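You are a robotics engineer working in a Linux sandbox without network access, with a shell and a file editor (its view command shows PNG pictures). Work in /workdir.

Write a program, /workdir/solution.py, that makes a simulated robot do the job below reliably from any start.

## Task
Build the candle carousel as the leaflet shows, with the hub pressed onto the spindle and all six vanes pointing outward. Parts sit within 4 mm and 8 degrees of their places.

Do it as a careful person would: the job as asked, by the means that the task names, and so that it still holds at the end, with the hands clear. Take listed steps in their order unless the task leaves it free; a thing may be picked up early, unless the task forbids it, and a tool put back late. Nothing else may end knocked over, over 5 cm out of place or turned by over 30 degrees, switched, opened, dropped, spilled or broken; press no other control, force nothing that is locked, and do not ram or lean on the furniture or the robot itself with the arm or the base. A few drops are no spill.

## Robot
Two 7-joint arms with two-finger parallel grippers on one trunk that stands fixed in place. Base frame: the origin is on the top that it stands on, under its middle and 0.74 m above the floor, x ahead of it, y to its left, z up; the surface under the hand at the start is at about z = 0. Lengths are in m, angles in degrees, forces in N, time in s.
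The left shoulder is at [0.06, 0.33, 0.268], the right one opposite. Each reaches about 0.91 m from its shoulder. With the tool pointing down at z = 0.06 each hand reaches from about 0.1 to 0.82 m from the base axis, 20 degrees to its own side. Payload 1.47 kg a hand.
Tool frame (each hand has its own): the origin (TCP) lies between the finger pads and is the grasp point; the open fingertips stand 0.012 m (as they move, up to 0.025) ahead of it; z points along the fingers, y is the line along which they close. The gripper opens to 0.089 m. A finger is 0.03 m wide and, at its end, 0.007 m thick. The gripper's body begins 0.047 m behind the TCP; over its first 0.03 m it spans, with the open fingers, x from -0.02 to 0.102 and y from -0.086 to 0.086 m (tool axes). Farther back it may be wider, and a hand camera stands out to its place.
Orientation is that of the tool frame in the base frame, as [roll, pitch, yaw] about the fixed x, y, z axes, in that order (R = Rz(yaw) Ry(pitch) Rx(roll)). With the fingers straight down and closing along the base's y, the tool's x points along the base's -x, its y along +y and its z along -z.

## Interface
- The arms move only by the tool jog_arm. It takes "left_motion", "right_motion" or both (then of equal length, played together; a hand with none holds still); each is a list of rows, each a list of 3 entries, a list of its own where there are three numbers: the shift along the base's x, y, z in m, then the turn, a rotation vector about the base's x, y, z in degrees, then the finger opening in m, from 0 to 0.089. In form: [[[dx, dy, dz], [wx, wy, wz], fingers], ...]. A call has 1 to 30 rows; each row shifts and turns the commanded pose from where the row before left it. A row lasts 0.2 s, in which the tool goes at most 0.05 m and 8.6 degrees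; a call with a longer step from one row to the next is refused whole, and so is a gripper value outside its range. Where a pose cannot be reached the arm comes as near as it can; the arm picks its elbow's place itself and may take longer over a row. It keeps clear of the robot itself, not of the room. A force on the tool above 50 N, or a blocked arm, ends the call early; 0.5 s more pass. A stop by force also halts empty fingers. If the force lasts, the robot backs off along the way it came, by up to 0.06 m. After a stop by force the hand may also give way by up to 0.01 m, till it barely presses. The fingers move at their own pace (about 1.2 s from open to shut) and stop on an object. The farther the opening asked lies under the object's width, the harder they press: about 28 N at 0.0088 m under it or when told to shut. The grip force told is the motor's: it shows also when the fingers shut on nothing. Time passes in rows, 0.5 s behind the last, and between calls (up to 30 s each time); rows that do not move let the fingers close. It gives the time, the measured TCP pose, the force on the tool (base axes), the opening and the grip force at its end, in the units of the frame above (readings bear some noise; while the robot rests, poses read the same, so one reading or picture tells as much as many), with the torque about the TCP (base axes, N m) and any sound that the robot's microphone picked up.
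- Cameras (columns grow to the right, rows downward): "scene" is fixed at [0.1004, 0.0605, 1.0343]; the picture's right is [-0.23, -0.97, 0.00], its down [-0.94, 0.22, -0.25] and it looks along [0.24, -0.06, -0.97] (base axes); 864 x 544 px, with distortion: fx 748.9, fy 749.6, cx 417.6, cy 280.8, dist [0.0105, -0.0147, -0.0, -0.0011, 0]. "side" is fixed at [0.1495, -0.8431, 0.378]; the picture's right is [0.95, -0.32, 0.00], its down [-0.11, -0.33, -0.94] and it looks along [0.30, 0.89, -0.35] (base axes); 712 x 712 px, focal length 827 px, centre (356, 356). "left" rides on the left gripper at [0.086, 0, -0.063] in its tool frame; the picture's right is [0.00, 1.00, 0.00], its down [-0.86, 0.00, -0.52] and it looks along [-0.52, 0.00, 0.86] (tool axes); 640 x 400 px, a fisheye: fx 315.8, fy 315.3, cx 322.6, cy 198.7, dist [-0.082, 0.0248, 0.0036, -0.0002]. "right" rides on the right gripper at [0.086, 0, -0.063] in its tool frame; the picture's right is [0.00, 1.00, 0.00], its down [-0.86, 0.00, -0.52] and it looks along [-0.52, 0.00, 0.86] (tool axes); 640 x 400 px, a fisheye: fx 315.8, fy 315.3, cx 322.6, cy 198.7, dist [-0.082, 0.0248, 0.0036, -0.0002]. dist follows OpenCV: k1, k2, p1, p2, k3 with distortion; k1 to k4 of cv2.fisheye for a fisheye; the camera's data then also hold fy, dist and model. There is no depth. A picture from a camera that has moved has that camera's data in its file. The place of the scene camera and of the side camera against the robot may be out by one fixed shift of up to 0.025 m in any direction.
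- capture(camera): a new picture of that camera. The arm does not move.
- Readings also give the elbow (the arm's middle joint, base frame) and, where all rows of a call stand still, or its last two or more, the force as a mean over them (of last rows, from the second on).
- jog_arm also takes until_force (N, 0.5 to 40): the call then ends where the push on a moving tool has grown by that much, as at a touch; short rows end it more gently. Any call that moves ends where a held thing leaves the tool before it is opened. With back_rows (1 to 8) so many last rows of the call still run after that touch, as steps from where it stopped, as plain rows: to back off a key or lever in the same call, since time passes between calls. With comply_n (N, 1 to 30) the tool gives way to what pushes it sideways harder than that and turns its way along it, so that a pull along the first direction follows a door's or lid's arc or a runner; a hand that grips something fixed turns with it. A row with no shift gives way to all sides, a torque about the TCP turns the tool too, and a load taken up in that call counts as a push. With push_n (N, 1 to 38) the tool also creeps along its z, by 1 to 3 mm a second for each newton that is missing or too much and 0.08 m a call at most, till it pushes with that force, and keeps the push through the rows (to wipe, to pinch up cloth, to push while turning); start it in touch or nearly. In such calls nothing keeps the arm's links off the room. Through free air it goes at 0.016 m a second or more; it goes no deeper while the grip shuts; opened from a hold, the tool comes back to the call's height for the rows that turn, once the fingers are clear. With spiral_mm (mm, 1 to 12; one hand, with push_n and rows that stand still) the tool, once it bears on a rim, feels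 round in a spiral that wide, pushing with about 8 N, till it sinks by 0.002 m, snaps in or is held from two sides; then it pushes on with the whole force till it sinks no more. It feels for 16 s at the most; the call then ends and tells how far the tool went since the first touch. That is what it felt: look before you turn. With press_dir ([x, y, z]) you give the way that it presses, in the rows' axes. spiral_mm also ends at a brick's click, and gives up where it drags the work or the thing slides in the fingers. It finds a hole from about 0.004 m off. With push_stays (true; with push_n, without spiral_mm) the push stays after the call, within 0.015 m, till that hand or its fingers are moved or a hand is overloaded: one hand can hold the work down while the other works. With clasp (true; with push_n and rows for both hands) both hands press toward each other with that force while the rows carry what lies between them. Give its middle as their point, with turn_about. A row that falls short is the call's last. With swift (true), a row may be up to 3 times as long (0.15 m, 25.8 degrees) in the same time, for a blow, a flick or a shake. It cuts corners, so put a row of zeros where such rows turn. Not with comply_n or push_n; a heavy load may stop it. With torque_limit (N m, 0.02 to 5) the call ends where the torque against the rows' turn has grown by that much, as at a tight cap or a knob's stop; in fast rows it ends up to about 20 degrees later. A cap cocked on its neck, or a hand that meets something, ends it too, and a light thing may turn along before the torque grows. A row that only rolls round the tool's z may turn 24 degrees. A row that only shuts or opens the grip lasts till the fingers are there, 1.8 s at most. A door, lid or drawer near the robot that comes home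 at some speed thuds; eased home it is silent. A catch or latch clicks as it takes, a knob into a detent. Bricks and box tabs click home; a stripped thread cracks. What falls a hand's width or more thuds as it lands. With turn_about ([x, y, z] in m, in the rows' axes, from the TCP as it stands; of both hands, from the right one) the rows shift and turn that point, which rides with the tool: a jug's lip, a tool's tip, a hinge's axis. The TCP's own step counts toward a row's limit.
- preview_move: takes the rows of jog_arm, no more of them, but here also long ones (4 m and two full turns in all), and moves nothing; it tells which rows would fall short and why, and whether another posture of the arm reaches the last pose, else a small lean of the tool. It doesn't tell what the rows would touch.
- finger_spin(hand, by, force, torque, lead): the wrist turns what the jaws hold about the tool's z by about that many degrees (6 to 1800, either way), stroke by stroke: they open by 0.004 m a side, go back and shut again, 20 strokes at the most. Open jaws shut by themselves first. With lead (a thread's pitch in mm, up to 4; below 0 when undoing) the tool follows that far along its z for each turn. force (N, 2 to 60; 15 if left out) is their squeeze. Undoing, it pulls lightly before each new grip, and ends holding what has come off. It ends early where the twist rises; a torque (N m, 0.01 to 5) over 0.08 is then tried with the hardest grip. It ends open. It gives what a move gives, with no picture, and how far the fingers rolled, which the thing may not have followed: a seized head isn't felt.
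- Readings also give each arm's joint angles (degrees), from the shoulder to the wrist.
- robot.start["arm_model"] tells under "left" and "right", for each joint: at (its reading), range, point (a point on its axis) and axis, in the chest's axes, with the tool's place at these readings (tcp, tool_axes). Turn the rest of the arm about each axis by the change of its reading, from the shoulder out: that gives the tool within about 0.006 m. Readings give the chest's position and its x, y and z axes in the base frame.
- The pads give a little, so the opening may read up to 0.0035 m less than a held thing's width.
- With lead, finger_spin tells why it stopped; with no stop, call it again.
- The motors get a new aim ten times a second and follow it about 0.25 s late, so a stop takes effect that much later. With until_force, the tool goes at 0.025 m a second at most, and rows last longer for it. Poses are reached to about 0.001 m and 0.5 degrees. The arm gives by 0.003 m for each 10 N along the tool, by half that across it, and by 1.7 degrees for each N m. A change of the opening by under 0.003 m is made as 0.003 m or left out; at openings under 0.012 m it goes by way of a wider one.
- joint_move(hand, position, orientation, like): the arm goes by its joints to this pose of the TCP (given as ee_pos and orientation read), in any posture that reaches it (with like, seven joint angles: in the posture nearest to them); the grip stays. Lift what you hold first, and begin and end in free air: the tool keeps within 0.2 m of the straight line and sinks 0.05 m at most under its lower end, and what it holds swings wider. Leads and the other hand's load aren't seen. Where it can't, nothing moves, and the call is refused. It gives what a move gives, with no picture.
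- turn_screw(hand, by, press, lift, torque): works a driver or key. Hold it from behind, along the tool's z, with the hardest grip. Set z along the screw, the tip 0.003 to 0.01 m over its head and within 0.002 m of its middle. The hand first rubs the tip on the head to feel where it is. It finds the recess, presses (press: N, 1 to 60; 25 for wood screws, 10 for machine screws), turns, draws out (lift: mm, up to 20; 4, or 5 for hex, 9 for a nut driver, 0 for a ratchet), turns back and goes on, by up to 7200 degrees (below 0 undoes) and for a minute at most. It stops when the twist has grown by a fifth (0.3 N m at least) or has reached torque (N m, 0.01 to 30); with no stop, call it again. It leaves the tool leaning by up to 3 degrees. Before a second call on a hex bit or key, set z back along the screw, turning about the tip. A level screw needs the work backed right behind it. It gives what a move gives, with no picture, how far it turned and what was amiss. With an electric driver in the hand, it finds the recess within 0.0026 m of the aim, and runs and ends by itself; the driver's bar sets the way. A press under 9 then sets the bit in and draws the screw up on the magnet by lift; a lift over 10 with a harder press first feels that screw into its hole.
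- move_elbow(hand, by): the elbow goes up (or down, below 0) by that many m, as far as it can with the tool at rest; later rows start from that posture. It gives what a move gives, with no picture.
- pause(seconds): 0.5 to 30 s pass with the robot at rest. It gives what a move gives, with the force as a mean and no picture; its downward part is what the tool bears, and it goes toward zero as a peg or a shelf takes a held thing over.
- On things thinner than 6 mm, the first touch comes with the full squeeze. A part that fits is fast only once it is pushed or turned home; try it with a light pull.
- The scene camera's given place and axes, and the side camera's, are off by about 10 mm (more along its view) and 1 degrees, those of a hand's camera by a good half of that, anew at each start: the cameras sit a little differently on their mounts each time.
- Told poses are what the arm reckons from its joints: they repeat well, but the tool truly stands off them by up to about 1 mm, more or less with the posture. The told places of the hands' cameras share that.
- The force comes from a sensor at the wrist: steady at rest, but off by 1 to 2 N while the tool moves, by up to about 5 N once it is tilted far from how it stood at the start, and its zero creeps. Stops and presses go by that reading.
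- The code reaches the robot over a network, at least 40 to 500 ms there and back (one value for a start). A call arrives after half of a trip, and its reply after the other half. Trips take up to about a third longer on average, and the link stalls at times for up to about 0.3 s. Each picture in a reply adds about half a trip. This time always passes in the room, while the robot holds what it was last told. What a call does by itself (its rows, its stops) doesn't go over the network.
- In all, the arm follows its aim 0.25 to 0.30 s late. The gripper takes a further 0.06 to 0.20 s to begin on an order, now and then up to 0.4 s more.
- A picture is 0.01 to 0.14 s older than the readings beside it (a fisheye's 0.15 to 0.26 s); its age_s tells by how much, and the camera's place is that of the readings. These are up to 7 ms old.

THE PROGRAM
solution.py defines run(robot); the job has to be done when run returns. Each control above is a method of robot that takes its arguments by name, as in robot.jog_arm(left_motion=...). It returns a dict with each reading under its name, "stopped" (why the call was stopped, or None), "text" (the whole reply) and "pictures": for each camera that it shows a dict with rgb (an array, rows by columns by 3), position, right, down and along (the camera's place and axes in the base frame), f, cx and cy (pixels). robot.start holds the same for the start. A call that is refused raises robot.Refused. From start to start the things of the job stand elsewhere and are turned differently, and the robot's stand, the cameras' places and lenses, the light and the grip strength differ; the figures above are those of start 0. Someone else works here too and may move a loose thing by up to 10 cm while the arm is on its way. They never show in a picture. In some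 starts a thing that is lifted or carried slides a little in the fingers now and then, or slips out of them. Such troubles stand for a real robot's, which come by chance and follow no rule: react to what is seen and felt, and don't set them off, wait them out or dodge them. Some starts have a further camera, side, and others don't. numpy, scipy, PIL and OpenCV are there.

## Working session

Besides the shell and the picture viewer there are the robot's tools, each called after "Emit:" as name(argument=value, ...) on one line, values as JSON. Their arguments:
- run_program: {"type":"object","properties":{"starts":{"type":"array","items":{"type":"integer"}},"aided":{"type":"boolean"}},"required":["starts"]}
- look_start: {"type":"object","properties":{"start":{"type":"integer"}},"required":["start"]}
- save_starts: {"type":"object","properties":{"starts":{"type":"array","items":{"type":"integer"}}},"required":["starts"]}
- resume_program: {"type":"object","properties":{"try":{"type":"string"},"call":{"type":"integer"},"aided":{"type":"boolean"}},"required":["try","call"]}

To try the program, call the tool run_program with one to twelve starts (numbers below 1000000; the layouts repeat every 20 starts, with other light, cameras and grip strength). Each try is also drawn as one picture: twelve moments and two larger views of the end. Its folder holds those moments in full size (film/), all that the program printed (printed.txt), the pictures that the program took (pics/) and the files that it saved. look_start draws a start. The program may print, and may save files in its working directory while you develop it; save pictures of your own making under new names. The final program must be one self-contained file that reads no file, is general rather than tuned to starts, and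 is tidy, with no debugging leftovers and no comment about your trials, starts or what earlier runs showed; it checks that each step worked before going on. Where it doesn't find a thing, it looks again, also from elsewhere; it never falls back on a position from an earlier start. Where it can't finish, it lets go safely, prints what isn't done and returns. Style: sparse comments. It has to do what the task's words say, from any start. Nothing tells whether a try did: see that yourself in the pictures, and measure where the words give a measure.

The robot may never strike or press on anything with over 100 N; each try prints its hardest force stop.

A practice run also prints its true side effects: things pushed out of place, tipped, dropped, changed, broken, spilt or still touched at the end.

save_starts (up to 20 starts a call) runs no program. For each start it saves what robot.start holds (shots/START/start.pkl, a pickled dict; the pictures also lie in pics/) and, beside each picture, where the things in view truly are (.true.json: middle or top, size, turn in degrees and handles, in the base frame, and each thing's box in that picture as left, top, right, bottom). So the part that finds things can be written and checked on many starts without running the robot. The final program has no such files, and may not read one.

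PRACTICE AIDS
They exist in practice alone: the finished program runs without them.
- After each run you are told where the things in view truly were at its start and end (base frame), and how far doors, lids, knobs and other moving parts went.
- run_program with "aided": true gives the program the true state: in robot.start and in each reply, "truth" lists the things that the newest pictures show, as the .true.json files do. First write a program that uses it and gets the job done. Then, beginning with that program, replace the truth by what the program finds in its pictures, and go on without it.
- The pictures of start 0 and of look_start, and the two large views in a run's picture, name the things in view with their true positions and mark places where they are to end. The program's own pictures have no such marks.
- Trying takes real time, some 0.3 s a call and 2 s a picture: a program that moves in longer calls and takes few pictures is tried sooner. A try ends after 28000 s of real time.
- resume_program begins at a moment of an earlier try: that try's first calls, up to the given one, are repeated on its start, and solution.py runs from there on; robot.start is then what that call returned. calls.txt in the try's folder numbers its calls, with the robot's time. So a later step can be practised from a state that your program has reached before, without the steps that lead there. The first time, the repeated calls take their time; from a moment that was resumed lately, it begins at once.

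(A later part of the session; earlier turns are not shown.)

```bash
cd /workdir; wc -l src/*.py dev/shim.py; cat src/f_job.py
```

```text
  205 src/a_core.py
  267 src/b_parts.py
  228 src/c_vision.py
  175 src/d_arm.py
  175 src/e_world.py
  735 src/f_job.py
  170 dev/shim.py
 1955 total


# ---------------------------------------------------------------- moving about and looking

RACKS, TALLEST = 32 * MM, 255 * MM
COUNTS = {Base: 1, Spindle: 1, Vane: 6, Hub: 1, Bridge: 1, Taper: 4, Pillar: 2}
OVERVIEW = [(0.3, 0.0, 260, 15), (0.28, 0.2, 190, 22), (0.33, 0.3, 100, 25), (0.35, 0.25, 35, 22)]
FURTHER = [(0.48, 0.05, 310, 30), (0.16, 0.1, 200, 35), (0.2, 0.5, 140, 30), (0.45, 0.48, 75, 30)]
FALLEN = (3, 3, 1, 1.5, 1.5, 3)


class Seat:
    def __init__(self, kind, support, at, yaw=0):
        self.kind, self.support, self.place = kind, support, frame(np.array(at) * MM) @ spin(yaw)

    @property
    def pose(self):
        return self.support.pose @ self.place

    def nearest(self, pose):
        """The seated pose that is turned most like the given one."""
        yaw = heading((inverse(self.pose) @ pose)[:3, 0])
        return self.pose @ spin(yaw if self.kind.notch < 180 else yaw - wrap(yaw, self.kind.notch))

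    def bears(self, pose):
        miss = offset(self.nearest(pose), pose)
        return np.linalg.norm(miss[:3]) < 8 and miss[2] < 3 and np.linalg.norm(miss[3:]) < 7


class Bench:
    """The two arms and what is known of the parts on the table."""

    def __init__(self, robot):
        self.robot = robot
        self.arms = [Arm(robot, 'left'), Arm(robot, 'right')]
        self.things = [Thing(kind) for kind, count in COUNTS.items() for _ in range(count)]
        self.base, self.spindle, self.hub = (self.all(kind)[0] for kind in (Base, Spindle, Hub))
        self.failures, self.racks, self.surveyed = [], [], []

    def all(self, kind):
        return [thing for thing in self.things if thing.kind is kind]

    def known(self, *without):
        return [thing for thing in self.things if thing.known and thing not in without]

    def lost(self, kind=None):
        return [thing for thing in self.things if thing.lost and kind in (None, thing.kind)]

    def obstacles(self, *without):
        return np.vstack([KEEP_OUT] + [thing.room() for thing in self.known(*without)])

    def around(self, thing):
        """What the hand has to miss when it takes a part."""
        return np.vstack([self.obstacles(thing)] + self.racks * thing.fallen)

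    def solids(self, *without):
        return [solid for thing in self.known(*without) for solid in placed(thing.kind.solids, thing.pose)]

    def cost(self, arm, tool, gap, obstacles):
        """How tight and how awkward a pose is, and whether one like it has failed before."""
        boxes = hand_boxes(gap)
        room = min(arm.room(tool, boxes, obstacles), *(clearance(raised(tool, h), boxes, obstacles) for h in (0.02, 0.04)))
        low = min(lowest(tool, boxes), arm.links(tool)[0, 2] - 0.1)
        strain = max(arm.strain(tool), arm.strain(raised(tool, 0.06)))
        failed = sum(0.45 * (np.abs(offset(T, tool)).max() < 25) + 0.15 * (np.linalg.norm(arm.wrist(T) - arm.wrist(tool)) < 0.03)
                     for other, T in self.failures if other is arm)
        tight = max(0, 1 - room / 0.025) ** 2 + 300 * max(0, 0.006 - min(room, headroom(tool, boxes, obstacles)))
        return strain ** 2 + 5 * max(0, strain - 0.8) + tight + 3000 * max(0, -low) + failed

    def route(self, arm, lead, goal, gap, load=None, grip=None):
        """Key poses of the lowest free way that the arm can follow, from the end of the lead to over the goal."""
        obstacles, boxes, start = self.obstacles(load), hand_boxes(gap), lead[-1]
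        floor, previews = TALLEST if self.base.lost else RACKS, 0

        def room(T):
            least = min(arm.room(T, boxes, obstacles), lowest(T, boxes) - floor)
            if load:
                least = min(least, gap_between(load.room(T @ grip), obstacles), bottom(load.kind, T @ grip) - floor)
            return least

        for margin in (14 * MM, 6 * MM) if headroom(goal, boxes, obstacles) > 0 else ():
            for height in np.arange(min(start[2, 3], goal[2, 3]), 0.49, 0.015):
                A, B = (raised(T, max(0, height - T[2, 3])) for T in (start, goal))
                if min(room(A), room(B)) < margin:
                    continue
                middle = [0.36, (A[1, 3] + B[1, 3]) / 2, max(A[2, 3], B[2, 3])]
                for keys in ([A, B], [A, frame(A[:3, 3], B[:3, :3]), B], [A, frame(B[:3, 3], A[:3, :3]), B],
                             [A, frame(middle, A[:3, :3]), frame(middle, B[:3, :3]), B]):
                    ease = max(1.3, arm.strain(A), arm.strain(B)) + 0.01
                    if previews < 8 and all(room(T) > margin and arm.strain(T) < ease
                                            for P, Q in zip(keys, keys[1:]) for T in arm.between(P, Q, 0.012)):
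                        previews += 1
                        if arm.reaches(lead + keys + [goal]):
                            return lead + keys
        raise NoWay(f'the {arm.side} arm has no free way')

    def travel(self, arm, goal, down=True):
        keys = self.route(arm, [arm.aimed], goal, max(arm.gap, arm.opening), arm.load, arm.grip)
        arm.play(arm.path(keys + [goal] * down) or [arm.aimed])

    def park(self, arm):
        try:
            if apart(arm.pose, arm.home) > 0.02:
                self.travel(arm, arm.home)
        except NoWay:
            arm.unwind()
        arm.ease()

    def use(self, arm):
        """Gets the other arm out of the way, and eases this one if its posture has wandered far."""
        for other in self.arms:
            if other is not arm or arm.contorted():
                self.park(other)

    def pictures(self, arm, choices):
        """A picture for each list of poses, from the first of them that the arm can reach."""
        shots = []
        for poses in choices:
            for T in poses:
                try:
                    self.travel(arm, T)
                except NoWay:
                    continue
                shots.append(arm.look())
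                break
        if not shots:
            raise NoWay(f'the {arm.side} camera cannot be brought into place')
        return shots

    def overview(self, arm, places):
        self.use(arm)
        arm.opening = 89
        return self.pictures(arm, [[viewpoint(np.array([x, y * arm.sign, 0]), 0.42, yaw * arm.sign, slope)] for x, y, yaw, slope in places])

    def views(self, arm, target, distance, slope, headings):
        """Pictures of a place, each taken along a heading or as near to it as is easy."""
        obstacles, choices = self.obstacles(), []
        for yaw in headings:
            ways = [(a, viewpoint(target, distance, yaw * arm.sign + a, slope)) for a in range(-60, 61, 15)]
            ways.sort(key=lambda way: self.cost(arm, way[1], arm.opening, obstacles) + (way[0] / 50) ** 2)
            choices.append([T for _, T in ways[:3]])
        return self.pictures(arm, sorted(choices, key=lambda poses: arm.twist(poses[0]), reverse=arm.twist(arm.pose) > 180))

    def calibrate(self, arm, shots):
        """Finds how the arm's camera sits on the hand, and corrects the pictures by it."""
        def adopt(x):
            arm.fix = nudge(x)
            for shot in shots:
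                shot.correct(arm.told_mount, arm.fix)

        arm.told_mount = told_mount(shots)
        adopt(np.zeros(6))
        rough = max((fix_by_fingers(shot) for shot in shots[:2]), key=lambda fit: fit.count)
        dbg('fingers', rough, offset(MOUNT, arm.told_mount))  #dev
        adopt(rough.x)
        score, base = search(shots, Base.marks, Base.rests[0], Base.turns, *TABLE, count=1, cell=3 * MM)[0]
        if score < 0.35:
            raise Trouble('the base is not in sight')
        close = []
        for yaw, slope, opening in ((20, 30, 89), (130, 12, 45), (240, 30, 24)):
            arm.opening = opening
            arm.go(viewpoint(base[:3, 3] + Z * 0.02, 0.22, yaw * arm.sign, slope), 0.045)
            close.append(arm.look())
        arm.opening = 89
        arm.go(raised(arm.pose, arm.home[2, 3] - arm.pose[2, 3]), 0.045)
        base = match(Base, base, close[:1], Base.spread, reaches=(10, 6, 4, 2)).pose
        fit = fix_by_base(close + shots[:1], base, rough.x)
        dbg('calibration', fit, score)  #dev
        if fit.score < 0.7:
            raise Trouble('the pictures of the base do not agree')
        adopt(fit.x)
        arm.calibrated = True

    def fit(self, thing, shots, spread=None):
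        others = self.solids(thing, *(arm.load for arm in self.arms))
        others += [solid for arm in self.arms if arm.load for solid in placed(arm.load.kind.solids, arm.pose @ arm.grip)]
        if thing.seat:
            others += placed(thing.kind.plugs, thing.pose)
        elif thing.kind.rack and not thing.fallen:
            others.append(post((0, 30), (thing.kind.rack, 30), thing.pose[:2, 3] / MM))
        shots = sorted(shots, key=lambda shot: apart(shot.pose, thing.pose))[:4]
        return match(thing.kind, thing.settled(), shots, spread or (FALLEN if thing.fallen else thing.kind.spread), others)

    def confirm(self, thing, shots, spread=None):
        """Measures a part anew, or notes that it is no longer where it was. The base may be out of view."""
        fit = self.fit(thing, shots, spread)
        dbg(thing.kind.name, fit, true_error(thing.kind, fit.pose))  #dev
        if fit.score >= (0.3 if thing is self.base or thing.seat else 0.37 if thing.fallen else 0.45):
            thing.put(fit.pose)
        elif thing is not self.base or len(fit.good) > 10:
            thing.lose()
        return not thing.lost

    def recheck(self, thing, shots, spread=None):
        if not self.confirm(thing, shots, spread):
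            raise Trouble(f'the {thing.kind.name} is not where it was')

    def survey(self, shots):
        """Searches the pictures for parts that stand on the table and, the first time, in their racks.
        A part that keeps going astray may not lie flat, and is left to the closer search."""
        for kind in [kind for kind in COUNTS if self.lost(kind) and not (kind.rack and self.racks)]:
            self.surveyed.append(kind)
            if kind is not Base and self.surveyed.count(kind) > 3:
                continue
            found, probe = [], Thing(kind)
            for rest in kind.rests:
                for score, pose in search(shots, kind.marks, rest, kind.turns, *TABLE, COUNTS[kind] + 4, kind.cell * MM):
                    probe.lay(pose)
                    if gap_between(probe.room(), self.obstacles()) > -8 * MM:
                        fit = self.fit(probe, shots)
                        found.append((fit.score + score, fit.score, pose, fit.pose))
            for total, score, rest, pose in sorted(found, key=lambda entry: -entry[0]):
                if score > 0.5 and total > 0.9 and self.lost(kind) and gap_between(probe.room(pose), self.obstacles()) > -6 * MM:
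                    thing = self.lost(kind)[0]
                    if kind is Base:
                        # Pillars that stand in it hide which way it faces, so it is taken to have turned least.
                        turned = heading(thing.pose[:3, 0]) - heading(pose[:3, 0])
                        pose = pose @ spin(turned - wrap(turned, 90 if any(pillar.seat for pillar in self.all(Pillar)) else 180))
                    thing.lay(rest)
                    thing.put(pose)
                    self.racks += [balls(circle(12, kind.rack - 12, pose[:2, 3] / MM, 6), 12)] * bool(kind.rack)
                    dbg(f'found {kind.name} {total:.2f} {score:.2f}', thing.pose, true_error(kind, pose))  #dev

    def make_out(self, kind, pose, shots):
        """The best match of a part that lies about at a pose, whichever side of it is up."""
        def merit(fit):
            return fit.merit() + 8 * min(0, bottom(kind, fit.pose) / MM + 3)

        others, opposite = self.solids(self.base), kind.flips[len(kind.flips) // 2]
        fits = [match(kind, pose @ flip, shots, (6, 6, 6, 10, 10, 10), others, (10, 7, 4, 2.5)) for flip in kind.flips]
        poses = [fit.pose for fit in sorted(fits, key=merit)[-3:]]
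        return max((match(kind, T, shots, (4, 4, 4, 6, 6, 6), others) for T in poses + [poses[-1] @ opposite]), key=merit)

    def traces(self, kind, shots, seats):
        """Matches of a part that may lie anyhow or stand askew at one of the seats, best first."""
        light = np.vstack([KEEP_OUT] + [thing.room() for thing in self.known(self.base, *self.all(Bridge))])
        shots, found = [shot.without(light) for shot in shots], []
        starts = [entry for rest in kind.falls + kind.rests for entry in search(shots, kind.trail, rest, range(0, 360, 10), *WIDE, 6, 4 * MM)]
        for pose in [pose for _, pose in sorted(starts, key=lambda entry: -entry[0])[:14]] + [seat.pose for seat in seats]:
            near = sorted(shots, key=lambda shot: shot.remoteness(middle(kind, pose)))[:4]
            pose = climb(near, kind.trail, pose, (8, 7, 6, 5, 4, 3, 2, 1.5))
            if all(np.linalg.norm(middle(kind, pose) - middle(kind, fit.pose)) > 0.01 or fit.score < 0.6 for fit in found):
                found.append(self.make_out(kind, pose, near))
        return sorted((fit for fit in found if self.unclaimed(kind, fit.pose)), key=Fit.merit, reverse=True)

    def unclaimed(self, kind, pose):
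        return all(np.linalg.norm(middle(kind, pose) - middle(kind, thing.pose)) > 8 * MM for thing in self.known() if thing.kind is kind)

    def close_ups(self, target):
        for arm in sorted(self.arms, key=lambda arm: abs(np.linalg.norm(target - arm.shoulder) - 0.45)):
            with contextlib.suppress(NoWay):
                self.use(arm)
                arm.opening = 89
                return self.views(arm, target, 0.22, 25, (60, 180, 300))
        return []

    def track(self, thing, shots, seats):
        """Looks for a part that has fallen, and measures from nearby how it lies."""
        kind = thing.kind
        for fit in self.traces(kind, shots, seats)[:2]:
            dbg(f'trace {kind.name}', fit, true_error(kind, fit.pose))  #dev
            if fit.score < 0.45:
                break
            target = middle(kind, fit.pose)
            fit = self.make_out(kind, fit.pose, sorted(self.close_ups(target) + shots, key=lambda shot: shot.remoteness(target))[:3])
            dbg(f'tracked {kind.name}', fit, true_error(kind, fit.pose))  #dev
            if fit.score > 0.53 and self.unclaimed(kind, fit.pose):
                roll = heading(-fit.pose[2, :3]) if kind.slants else 0
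                return thing.lay(fit.pose @ spin(roll), fallen=True)


# ---------------------------------------------------------------- the job

ASIDE = [(0, 0), (0, 0), (1.2, 0), (-1.2, 0), (0, 1), (0, -1), (2.4, 0), (-2.4, 0), (0, 0)]
SIGHTING = {Bridge: (0.15, 0.15, 0.1, 0.02, 0.02, 0.1), Hub: (0.15, 0.15, 0.1, 0.02, 0.02, 0.1), Vane: (3, 3, 1, 0.7, 0.7, 8)}
SEATED = {Pillar: (0.3, 0.3, 0.4, 2, 2, 0), Spindle: (0.3, 0.3, 0.4, 2, 2, 0), Taper: (0.5, 0.5, 2, 2, 2, 0),
< truncated lines 286-414 >
...acked(tool(), 0.055)
        # A first look from one side gives the depth that the look along the fingers cannot.
        obstacles = self.around(thing)
        sides = [(a, frame(over[:3, 3], turn(Z * a) @ over[:3, :3])) for a in range(-56, 57, 14) if 0 < arm.twist(over) + arm.sign * a < 360]
        sides.sort(key=lambda side: self.cost(arm, side[1], kind.opening, obstacles) - abs(side[0]) / 50)
        shots = self.pictures(arm, [[T for _, T in sides[:2]] + [over]])
        self.recheck(thing, shots)
        arm.go(backed(tool(), 0.04))
        if arm.feel(tool(), 8, 5 * MM) and apart(arm.pose, tool()) > 3 * MM:
            arm.go(backed(arm.aimed, 0.04), 0.01)
            raise Trouble(f'the fingers met something on their way to the {kind.name}')
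        self.recheck(thing, shots + [arm.look()])
        if apart(arm.pose, tool()) > 1.5 * MM:
            arm.go(tool())
        arm.open(kind.squeeze)
        if not arm.grips(kind):
            raise Trouble(f'the fingers missed the {kind.name}')

    def take(self, arm, thing, hold):
        self.grasp(arm, thing, hold)
        arm.load = thing
        arm.grip = arm.taken = centred(inverse(arm.pose) @ thing.pose, hold)
        arm.go(raised(arm.aimed, 0.03), 0.01)

    def sight(self, arm, seat=None):
        """Measures the held part and what it goes onto in one picture."""
        kind, shot = arm.load.kind, arm.look()
        fit = match_held(kind, arm.taken, shot, self.solids(arm.load))
        dbg(('slid ' if fit.slid else 'held ') + kind.name, fit, true_error(kind, shot.tool @ fit.pose))  #dev
        if not arm.grips(kind):
            raise Trouble(f'the {kind.name} has left the fingers')
        arm.grip = fit.pose
        if fit.slid:
            arm.taken = fit.pose
        if seat:
            self.recheck(seat.support, [shot], SIGHTING.get(kind))

    def insert(self, arm, seat, goal, rim, floor=0):
        """Lowers the held part past a rim to a floor, both in mm over its seat, and tries a little aside after a miss."""
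        kind = arm.load.kind
        force, clear = 4 if kind is Taper or floor else 10, True

        def height():
            return (arm.pose[2, 3] - goal()[2, 3]) / MM

        for along, across in ASIDE:
            yaw = split(goal())[1]
            aim = frame((level(yaw) * along + level(yaw + 90) * across) * MM) @ goal()
            if clear:
                for over in (5, 2):
                    arm.go(raised(aim, (rim + over) * MM))
            else:
                aim = raised(arm.aimed, -height() * MM)
            arm.feel(raised(aim, (floor or -kind.slack) * MM), force * (1 if clear else 1.5))
            dbg(f'inserted {kind.name} {along} {across}', offset(goal(), arm.pose), arm.force, true_error(kind, arm.pose @ arm.grip))  #dev
            if height() > floor + 3:
                self.sight(arm, seat)
            if height() < floor + (2 if clear else 3):
                return True
            clear = not clear or height() > rim - 4
            if clear:
                arm.go(raised(arm.aimed, max(2, rim + 3 - height()) * MM), 0.01)
        return False

    def approach(self, arm, seat, goal):
        """Brings the held part over its goal, which shifts with what the pictures show."""
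        hover = (arm.load.kind.depth + 18) * MM
        self.travel(arm, raised(goal(), hover), down=False)
        for _ in range(4):
            self.sight(arm, seat)
            over = raised(goal(), arm.pose[2, 3] - goal()[2, 3])
            if apart(arm.pose, over) < 5 * MM and apart(over, goal()) < hover + 0.04:
                break
            arm.play(arm.between(arm.aimed, over) + [over] + arm.between(over, raised(goal(), hover), 0.02))

    def bring(self, arm, seat, turned):
        kind = seat.kind

        def goal():
            return seat.pose @ turned @ inverse(arm.grip)

        def on_spindle():
            return frame((apply(self.spindle.pose, Z * 0.22) - apply(self.base.pose, Z * 0.226)) * [1, 1, 0]) @ goal()

        self.approach(arm, seat, goal)
        stages = {Bridge: [(on_spindle, kind.depth, 45), (goal, 18)], Hub: [(on_spindle, kind.depth)]}.get(kind, [(goal, kind.depth)])
        if not all(self.insert(arm, seat, *stage) for stage in stages):
            raise Trouble(f'the {kind.name} did not go in')

    def release(self, arm):
        opening, arm.load = arm.load.kind.opening, None
        arm.open(opening)
        arm.go(raised(arm.aimed, 0.055), 0.015)

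    def put_back(self, arm):
        thing = arm.load

        def goal():
            return thing.settled() @ inverse(arm.grip)

        self.approach(arm, None, goal)
        if not self.insert(arm, None, goal, 5 if thing.kind in (Bridge, Hub) else 24):
            arm.feel(goal(), 3)
        self.release(arm)

    def lay_out(self, thing):
        for _ in range(4):
            cost, arm, pinch, place = min(self.layouts(thing), key=lambda way: way[0])
            dbg(f'lay out {thing.kind.name} {arm.side} cost {cost:.2f}', thing.pose @ pinch, place, place @ inverse(pinch))  #dev
            if self.rehearse(arm, thing, pinch, place):
                break
        else:
            return
        self.failures.append((arm, thing.pose @ pinch))
        self.take(arm, thing, pinch)
        self.travel(arm, raised(place, 0.03))
        arm.feel(place, 4, 3 * MM)
        arm.load, thing.lost = None, True
        arm.open(thing.kind.opening)
        arm.go(arm.aimed @ frame(Z * -0.04), 0.008)

    def sits(self, thing, shots):
        fit = self.fit(thing, shots, SEATED[thing.kind])
        if not thing.seat.bears(fit.pose):
            # A hidden tip leaves the height open, so the seated pose stands unless it fits clearly worse.
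            firm = self.fit(thing, shots, [spread / 8 for spread in SEATED[thing.kind]])
            fit = firm if firm.count > 0.88 * fit.count else fit
        dbg(f'seated {thing.kind.name}', fit, offset(thing.seat.nearest(fit.pose), fit.pose), true_error(thing.kind, fit.pose))  #dev
        if fit.score < (thing.kind.proof if len(shots) > 1 else 0.5) or not thing.seat.bears(fit.pose):
            return False
        if thing.kind in (Pillar, Spindle, Hub):
            thing.put(fit.pose)
        return True

    def check_seated(self, thing, shots):
        if not self.sits(thing, shots):
            raise Trouble(f'the {thing.kind.name} does not seem to sit right')

    def mount(self, seats):
        """Takes a part and puts it on one of the seats."""
        thing, seat, arm, hold, turned = self.plan(seats)
        kind, tried = thing.kind, thing.pose @ hold
        if kind in (Bridge, Hub):
            self.inspect(arm)
        try:
            self.take(arm, thing, hold)
            tried, arm.heard = seat.pose @ turned @ hold, ''
            self.bring(arm, seat, turned)
        except Trouble:
            self.failures.append((arm, tried))
            raise
        pose = arm.pose @ arm.grip
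        thing.lay(seat.nearest(pose), seat)
        if kind is Hub:
            thing.put(pose)
            self.snapped = 'snap' in arm.heard
        self.release(arm)
        self.check_seated(thing, [arm.look()])

    def inspect(self, arm):
        """Measures the base and the tall parts that stand in it."""
        arm.opening = 70
        shots = self.views(arm, apply(self.base.pose, Z * 0.19), 0.18, 42, (100, 190))
        self.recheck(self.base, shots)
        for thing in self.known():
            if thing.seat and thing.kind in (Pillar, Spindle):
                thing.local = thing.rest
                self.check_seated(thing, shots)

    def press(self):
        """Pushes the hub home by its cap, and keeps the tool on the spindle's axis while the arm gives."""
        def tool(yaw):
            return tool_at(apply(self.hub.pose, Z * (Hub.top + fingertip(17) + 2) * MM), yaw)

        obstacles = self.obstacles(self.hub, self.spindle)
        arm, yaw = min(((arm, split(arm.pose)[1] + a) for arm in self.arms for a in range(0, 360, 30)),
                       key=lambda way: self.cost(way[0], tool(way[1]), 36, obstacles) + np.linalg.norm(offset(way[0].pose, tool(way[1]))) / 200)
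        self.use(arm)
        arm.opening, arm.heard = 36, ''
        self.travel(arm, raised(tool(yaw), 0.025))
        self.check_seated(self.hub, [arm.look()])
        arm.feel(tool(yaw), 4, 3 * MM)
        arm.open(0)
        start, axis = arm.aimed, arm.pose[:3, 3]
        self.presses += 1
        for _ in range(22):
            self.snapped = 'snap' in arm.heard
            if self.snapped or arm.force[2] > 42:
                break
            arm.play([frame((axis - arm.pose[:3, 3]) * [1, 1, 0] - Z * 2 * MM) @ arm.aimed])
            dbg('press', true_error(Hub, self.hub.pose))  #dev
        arm.go(start, 4 * MM)
        arm.open(36)
        arm.go(raised(arm.aimed, 0.035), 0.015)
        self.check_seated(self.hub, [arm.look()])
        self.hub.rest = self.hub.local

    # ------------------------------------------------------------ the whole job

    def free_hands(self):
        for arm in self.arms:
            if arm.load:
                arm.wait(2)
                if arm.grips(arm.load.kind):
                    self.put_back(arm)
                else:
                    arm.load.lost, arm.load = True, None
            if arm.opening < 20:
                arm.open(arm.gap + 16)
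            if arm.pose[2, 3] < 0.33 and not arm.rise(arm.home[2, 3]):
                self.park(arm)

    def review(self):
        """Looks at the carousel from all round, notes which seats hold their parts, and returns the pictures."""
        shots = []
        for arm in sorted(self.arms, key=lambda arm: apart(arm.pose, arm.home), reverse=True):
            self.use(arm)
            arm.opening = 89
            shots += self.views(arm, apply(self.base.pose, Z * 0.13), 0.29, 42, (45, 225))
        self.recheck(self.base, shots)
        for seat in self.seats:
            if seat.kind is Hub and (self.hub.seat or self.hub.lost):
                self.find_wheel(seat, shots)
            thing = self.occupant(seat) or next(iter(self.lost(seat.kind)), None)
            if thing and (seat.support is self.base or seat.support.seat):
                if not thing.seat:
                    thing.lay(seat.pose, seat)
                if not self.sits(thing, shots) and not self.locked(thing):
                    thing.lose()
        return shots

    def sway(self):
        """How far the pillars' lean carries the hub off the base's axis."""
        tops = [apply(thing.pose, Z * 0.215) - apply(thing.seat.pose, Z * 0.215) for thing in self.all(Pillar) if thing.seat]
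        return sum(tops, np.zeros(3)) / 2 * [1, 1, 0]

    def find_wheel(self, seat, shots):
        """Finds how far the hub has turned, and leaves open which of its sockets hold the vanes."""
        poses = [frame(self.sway()) @ seat.nearest(self.hub.pose) @ spin(a) for a in range(-30, 30, 2)]
        scores = resemblance(shots, Hub.marks, poses)
        for socket in self.seats[-6:]:
            scores += np.maximum(resemblance(shots, Vane.marks, [T @ socket.place for T in poses]) - 0.3, 0)
            if self.occupant(socket):
                self.occupant(socket).lose()
        dbg('wheel', np.argmax(scores) * 2 - 30, self.sway() / MM, scores)  #dev
        self.hub.lay(poses[np.argmax(scores)], seat)

    def straighten(self):
        """Brings the frame upright by one of the vanes."""
        thing, arm, hold = min(((thing, arm, hold) for thing in self.all(Vane) for arm in self.arms for hold in Vane.holds),
                               key=lambda way: self.cost(way[1], way[0].pose @ way[2], Vane.opening, self.obstacles(way[0], self.hub)))
        self.use(arm)
        self.grasp(arm, thing, hold)
        arm.go(frame(-self.sway()) @ arm.aimed, 1.5 * MM)
        arm.open(Vane.opening)
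        arm.go(raised(arm.aimed, 0.055), 0.015)

    def take_stock(self):
        """Looks the table over from both sides and finds the parts that are not where they were."""
        shots = []
        for arm in sorted(self.arms, key=lambda arm: apart(arm.pose, arm.home), reverse=True):
            seen = self.overview(arm, self.places)
            if not arm.calibrated:
                self.calibrate(arm, seen)
            shots += seen
        for thing in self.known():
            if not thing.seat:
                self.confirm(thing, shots)
        self.survey(shots)
        if self.base.known and (self.lost() or len(self.empty()) < len(self.seats)):
            shots += self.review()
        for thing in self.lost() * self.base.known:
            self.track(thing, shots, [seat for seat in self.empty() if seat.kind is thing.kind and seat.support is self.base])
        self.places = OVERVIEW + FURTHER * bool(self.lost())
        if self.lost():
            raise Trouble(f'a {self.lost()[0].kind.name} is not in sight')

    def step(self):
        """Does what is next; true once the carousel is seen to be whole."""
        if self.hub.seat and not self.pressed():
            self.press()
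        elif self.due():
            if self.due()[0].kind is Hub:
                self.review()
            self.mount(self.due())
        else:
            self.review()
            if self.lost():
                raise Trouble(f'a {self.lost()[0].kind.name} is not on its seat')
            if np.linalg.norm(self.sway()) > 2.8 * MM:
                self.straighten()
                raise Trouble('the frame was leaning')
            return True
        checkpoint(self)  #dev
        return False

    def build(self):
        unsure = True
        unsure = not RESUME  #dev
        for mishaps in range(MISHAPS):
            try:
                if unsure:
                    self.free_hands()
                    self.take_stock()
                    checkpoint(self)  #dev
                while not self.step():
                    pass
                return True
            except (Trouble, self.robot.Refused) as trouble:
                print(f'Setback: {trouble}')
                unsure = True
                halt(mishaps + 1)  #dev
        return False

    def withdraw(self):
        """Puts down what the hands hold and takes them clear, as far as that can be done."""
        for action in (self.free_hands, self.free_hands, *(lambda arm=arm: self.park(arm) for arm in self.arms)):
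            try:
                action()
            except (Trouble, self.robot.Refused) as trouble:
                print(f'Setback: {trouble}')


def run(robot):
    job = Job(robot)
    RESUME and restore(job, RESUME)  #dev
    whole = job.build()
    job.withdraw()
    undone = [f'a {seat.kind.name} is not in its place' for seat in job.empty()]
    undone += ['the hub was not heard to snap home'] * (not job.snapped) + ['the last check was not passed'] * (not whole)
    print('Not done: ' + '; '.join(undone) if undone else 'The carousel is built.')
```

```bash
cd /workdir; sed -n 284,416p src/f_job.py
```

```text
    return nudge(x * [1, 0, 1, 0, 1, 0]) @ inverse(hold)


class Job(Bench):
    def __init__(self, robot):
        super().__init__(robot)
        self.presses, self.snapped, self.places = 0, False, OVERVIEW
        self.seats = ([Seat(Pillar, self.base, (x, 0, 7)) for x in (-62, 62)]
                      + [Seat(Spindle, self.base, (0, 0, 6)), Seat(Bridge, self.base, (0, 0, 166))]
                      + [Seat(Taper, self.base, (*cup, 22)) for cup in Base.cups] + [Seat(Hub, self.base, (0, 0, 203))]
                      + [Seat(Vane, self.hub, level(a) * Hub.socket + Z * Hub.top, a) for a in range(0, 360, 60)])

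    def occupant(self, seat):
        return next((thing for thing in self.things if thing.seat is seat), None)

    def empty(self):
        return [seat for seat in self.seats if not self.occupant(seat)]

    def pressed(self):
        return self.snapped or self.presses >= 3

    def locked(self, thing):
        """Whether a part that was put on later holds this one in its place."""
        cover = {Pillar: Bridge, Spindle: Bridge, Bridge: Hub}.get(thing.kind)
        return bool(self.all(cover)[0].seat) if cover else thing is self.hub and self.pressed()

    def due(self):
        """The empty seats of the leaflet's next step."""
        empty = self.empty()
        return [seat for seat in empty if seat.kind is empty[0].kind]

    # ------------------------------------------------------------ planning

    def options(self, thing, seat):
        """Ways to bring a part to a seat: cost, arm, hold in the part's frame, the part's turn on the seat."""
        kind, turns = thing.kind, np.arange(0, 360, thing.kind.notch)
        if kind is Hub:
            # The right hand cannot turn to point straight away from its shoulder, so that way goes between two sockets.
            turns = turns + heading(seat.pose[:3, 3] - self.arms[1].shoulder) + 30 - heading(seat.pose[:3, 0])
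        obstacles, around = self.around(thing), self.obstacles(thing, seat.support, *[self.spindle] * (kind is Hub))
        for arm in self.arms:
            for rank, hold in enumerate(kind.holds + kind.slants * thing.fallen):
                picks = [(self.cost(arm, tool, kind.opening, obstacles) + 0.4 * overlap((tool @ MOUNT)[:3, 3], thing.room(), obstacles),
                          arm.twist(tool), a) for a in range(0, 360, kind.symmetry) for tool in [thing.pose @ spin(a) @ hold]]
                places = [(self.cost(arm, tool, kind.opening, around), arm.twist(tool), b)
                          for b in turns for tool in [seat.pose @ spin(b) @ hold]]
                cost, a, b = min((first + second + abs(before - after) / 1500, a, b)
                                 for first, before, a in picks for second, after, b in places)
                yield cost + 0.15 * rank + 0.15 * (apart(arm.pose, arm.home) < 0.02), thing, seat, arm, spin(a) @ hold, spin(b - a)

    def choose(self, seats):
        kind, support = seats[0].kind, seats[0].support
        free = [thing for thing in self.known() if thing.kind is kind and not thing.seat]
        if not free:
            raise Trouble(f'a {kind.name} is missing')
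        free = sorted((thing for thing in free if thing.fallen), key=lambda thing: -middle(kind, thing.pose)[2])[:1] or free
        pairs = [(0, thing, seat) for thing in free for seat in seats]
        if kind is Vane:
            # The wheel will overhang the nearest vanes, so they go first, to another side. A one-sided wheel tips the frame.
            stock = frame(np.mean([thing.pose[:3, 3] for thing in free], axis=0))
            free = sorted(free, key=lambda thing: apart(thing.pose, support.pose))[:2]
            seats = sorted(seats, key=lambda seat: apart(seat.pose, stock))
            weight = -sum(seat.place[:3, 0] for seat in seats)
            pairs = [(1.5 * i + 1.0 * (j < 2 and len(seats) > 4) + 4 * max(0, np.linalg.norm(weight + seat.place[:3, 0]) - 1), thing, seat)
                     for i, thing in enumerate(free) for j, seat in enumerate(seats)]
        return min(((cost + extra, *rest) for extra, thing, seat in pairs for cost, *rest in self.options(thing, seat)),
                   key=lambda option: option[0])

    def rehearse(self, arm, thing, hold, place):
        """Whether the arm can follow the whole way from taking a part to letting it go."""
        pick = thing.pose @ hold
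        if arm.room(pick, hand_boxes(thing.kind.opening), self.around(thing)) > -1.5 * MM:
            self.use(arm)
            with contextlib.suppress(NoWay):
                lead = self.route(arm, [arm.aimed], pick, thing.kind.opening) + [pick]
                self.route(arm, lead, place, thing.kind.width, thing, inverse(hold))
                return True
        self.failures += [(arm, pick), (arm, place)]
        return False

    def plan(self, seats):
        """The best way of the next step. A part on the table that no hold suits is laid out anew instead."""
        for _ in range(6):
            cost, thing, seat, arm, hold, turned = self.choose(seats)
            dbg(f'plan {thing.kind.name} {arm.side} cost {cost:.2f}', thing.pose @ hold, seat.pose @ turned @ hold)  #dev
            if thing.fallen and self.cost(arm, thing.pose @ hold, thing.kind.opening, self.around(thing)) > 3:
                break
            if self.rehearse(arm, thing, hold, seat.pose @ turned @ hold):
                return thing, seat, arm, hold, turned
        if thing.fallen or not thing.kind.rack:
            self.lay_out(thing)
        raise Trouble(f'no hand could bring the {thing.kind.name} to its place as it lay')

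    def layouts(self, thing):
        """Ways to lay a part on a free spot so that a hold suits it: cost, arm, pinch, the tool's pose there."""
        kind, obstacles = thing.kind, self.around(thing)
        # Off its middle, one finger fits into a narrow gap beside the part and draws it out as it shuts.
        play = ((kind.opening - kind.width) / 2 - 2) * MM
        pinches = [(abs(side), pinch @ frame(Y * side * play)) for pinch in kind.pinches for side in (0, -1, 1)
                   if clearance(pinch, hand_boxes(kind.opening)[3:], kind.room) > 0]
        picks = [(self.cost(arm, thing.pose @ pinch, kind.opening, obstacles) + extra + short / 20, arm, pinch, tool)
                 for extra, pinch in pinches for tool, short in [set_down(kind, pinch)] for arm in self.arms]
        spots = [np.array([x, y, 0, 0]) for x in np.arange(0.16, 0.45, 0.04) for y in np.arange(-0.36, 0.41, 0.04)]
        later = kind.falls[0] @ (kind.slants or kind.holds)[0]
        for first, arm, pinch, tool in sorted(picks, key=lambda pick: pick[0])[:4]:
            spots.sort(key=lambda spot: 0.3 * abs(np.linalg.norm(spot[:3] - arm.shoulder) - 0.45) - min(gap_between(spot[None], obstacles), 0.11))
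            for T in (frame(spot[:3]) @ spin(a) for spot in spots[:10] for a in range(0, 360, 30)):
                pose = T @ tool @ inverse(pinch)
                again = frame(pose[:3, 3] * [1, 1, 0]) @ frame(axes=T[:3, :3]) @ later
                cost = (first + self.cost(arm, T @ tool, kind.opening, obstacles) + 100 * max(0, 0.03 - gap_between(thing.room(pose), obstacles))
                        + min(self.cost(other, again, kind.opening, obstacles) for other in self.arms))
                yield cost, arm, pinch, T @ tool

    # ------------------------------------------------------------ handling

    def grasp(self, arm, thing, hold):
        kind = thing.kind

        def tool():
            return raised(thing.pose @ hold, max(0, -lowest(thing.pose @ hold, hand_boxes(kind.opening))))

        arm.opening, over = kind.opening, backed(tool(), 0.055)
        # A first look from one side gives the depth that the look along the fingers cannot.
        obstacles = self.around(thing)
        sides = [(a, frame(over[:3, 3], turn(Z * a) @ over[:3, :3])) for a in range(-56, 57, 14) if 0 < arm.twist(over) + arm.sign * a < 360]
        sides.sort(key=lambda side: self.cost(arm, side[1], kind.opening, obstacles) - abs(side[0]) / 50)
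        shots = self.pictures(arm, [[T for _, T in sides[:2]] + [over]])
        self.recheck(thing, shots)
        arm.go(backed(tool(), 0.04))
        if arm.feel(tool(), 8, 5 * MM) and apart(arm.pose, tool()) > 3 * MM:
            arm.go(backed(arm.aimed, 0.04), 0.01)
            raise Trouble(f'the fingers met something on their way to the {kind.name}')
        self.recheck(thing, shots + [arm.look()])
```

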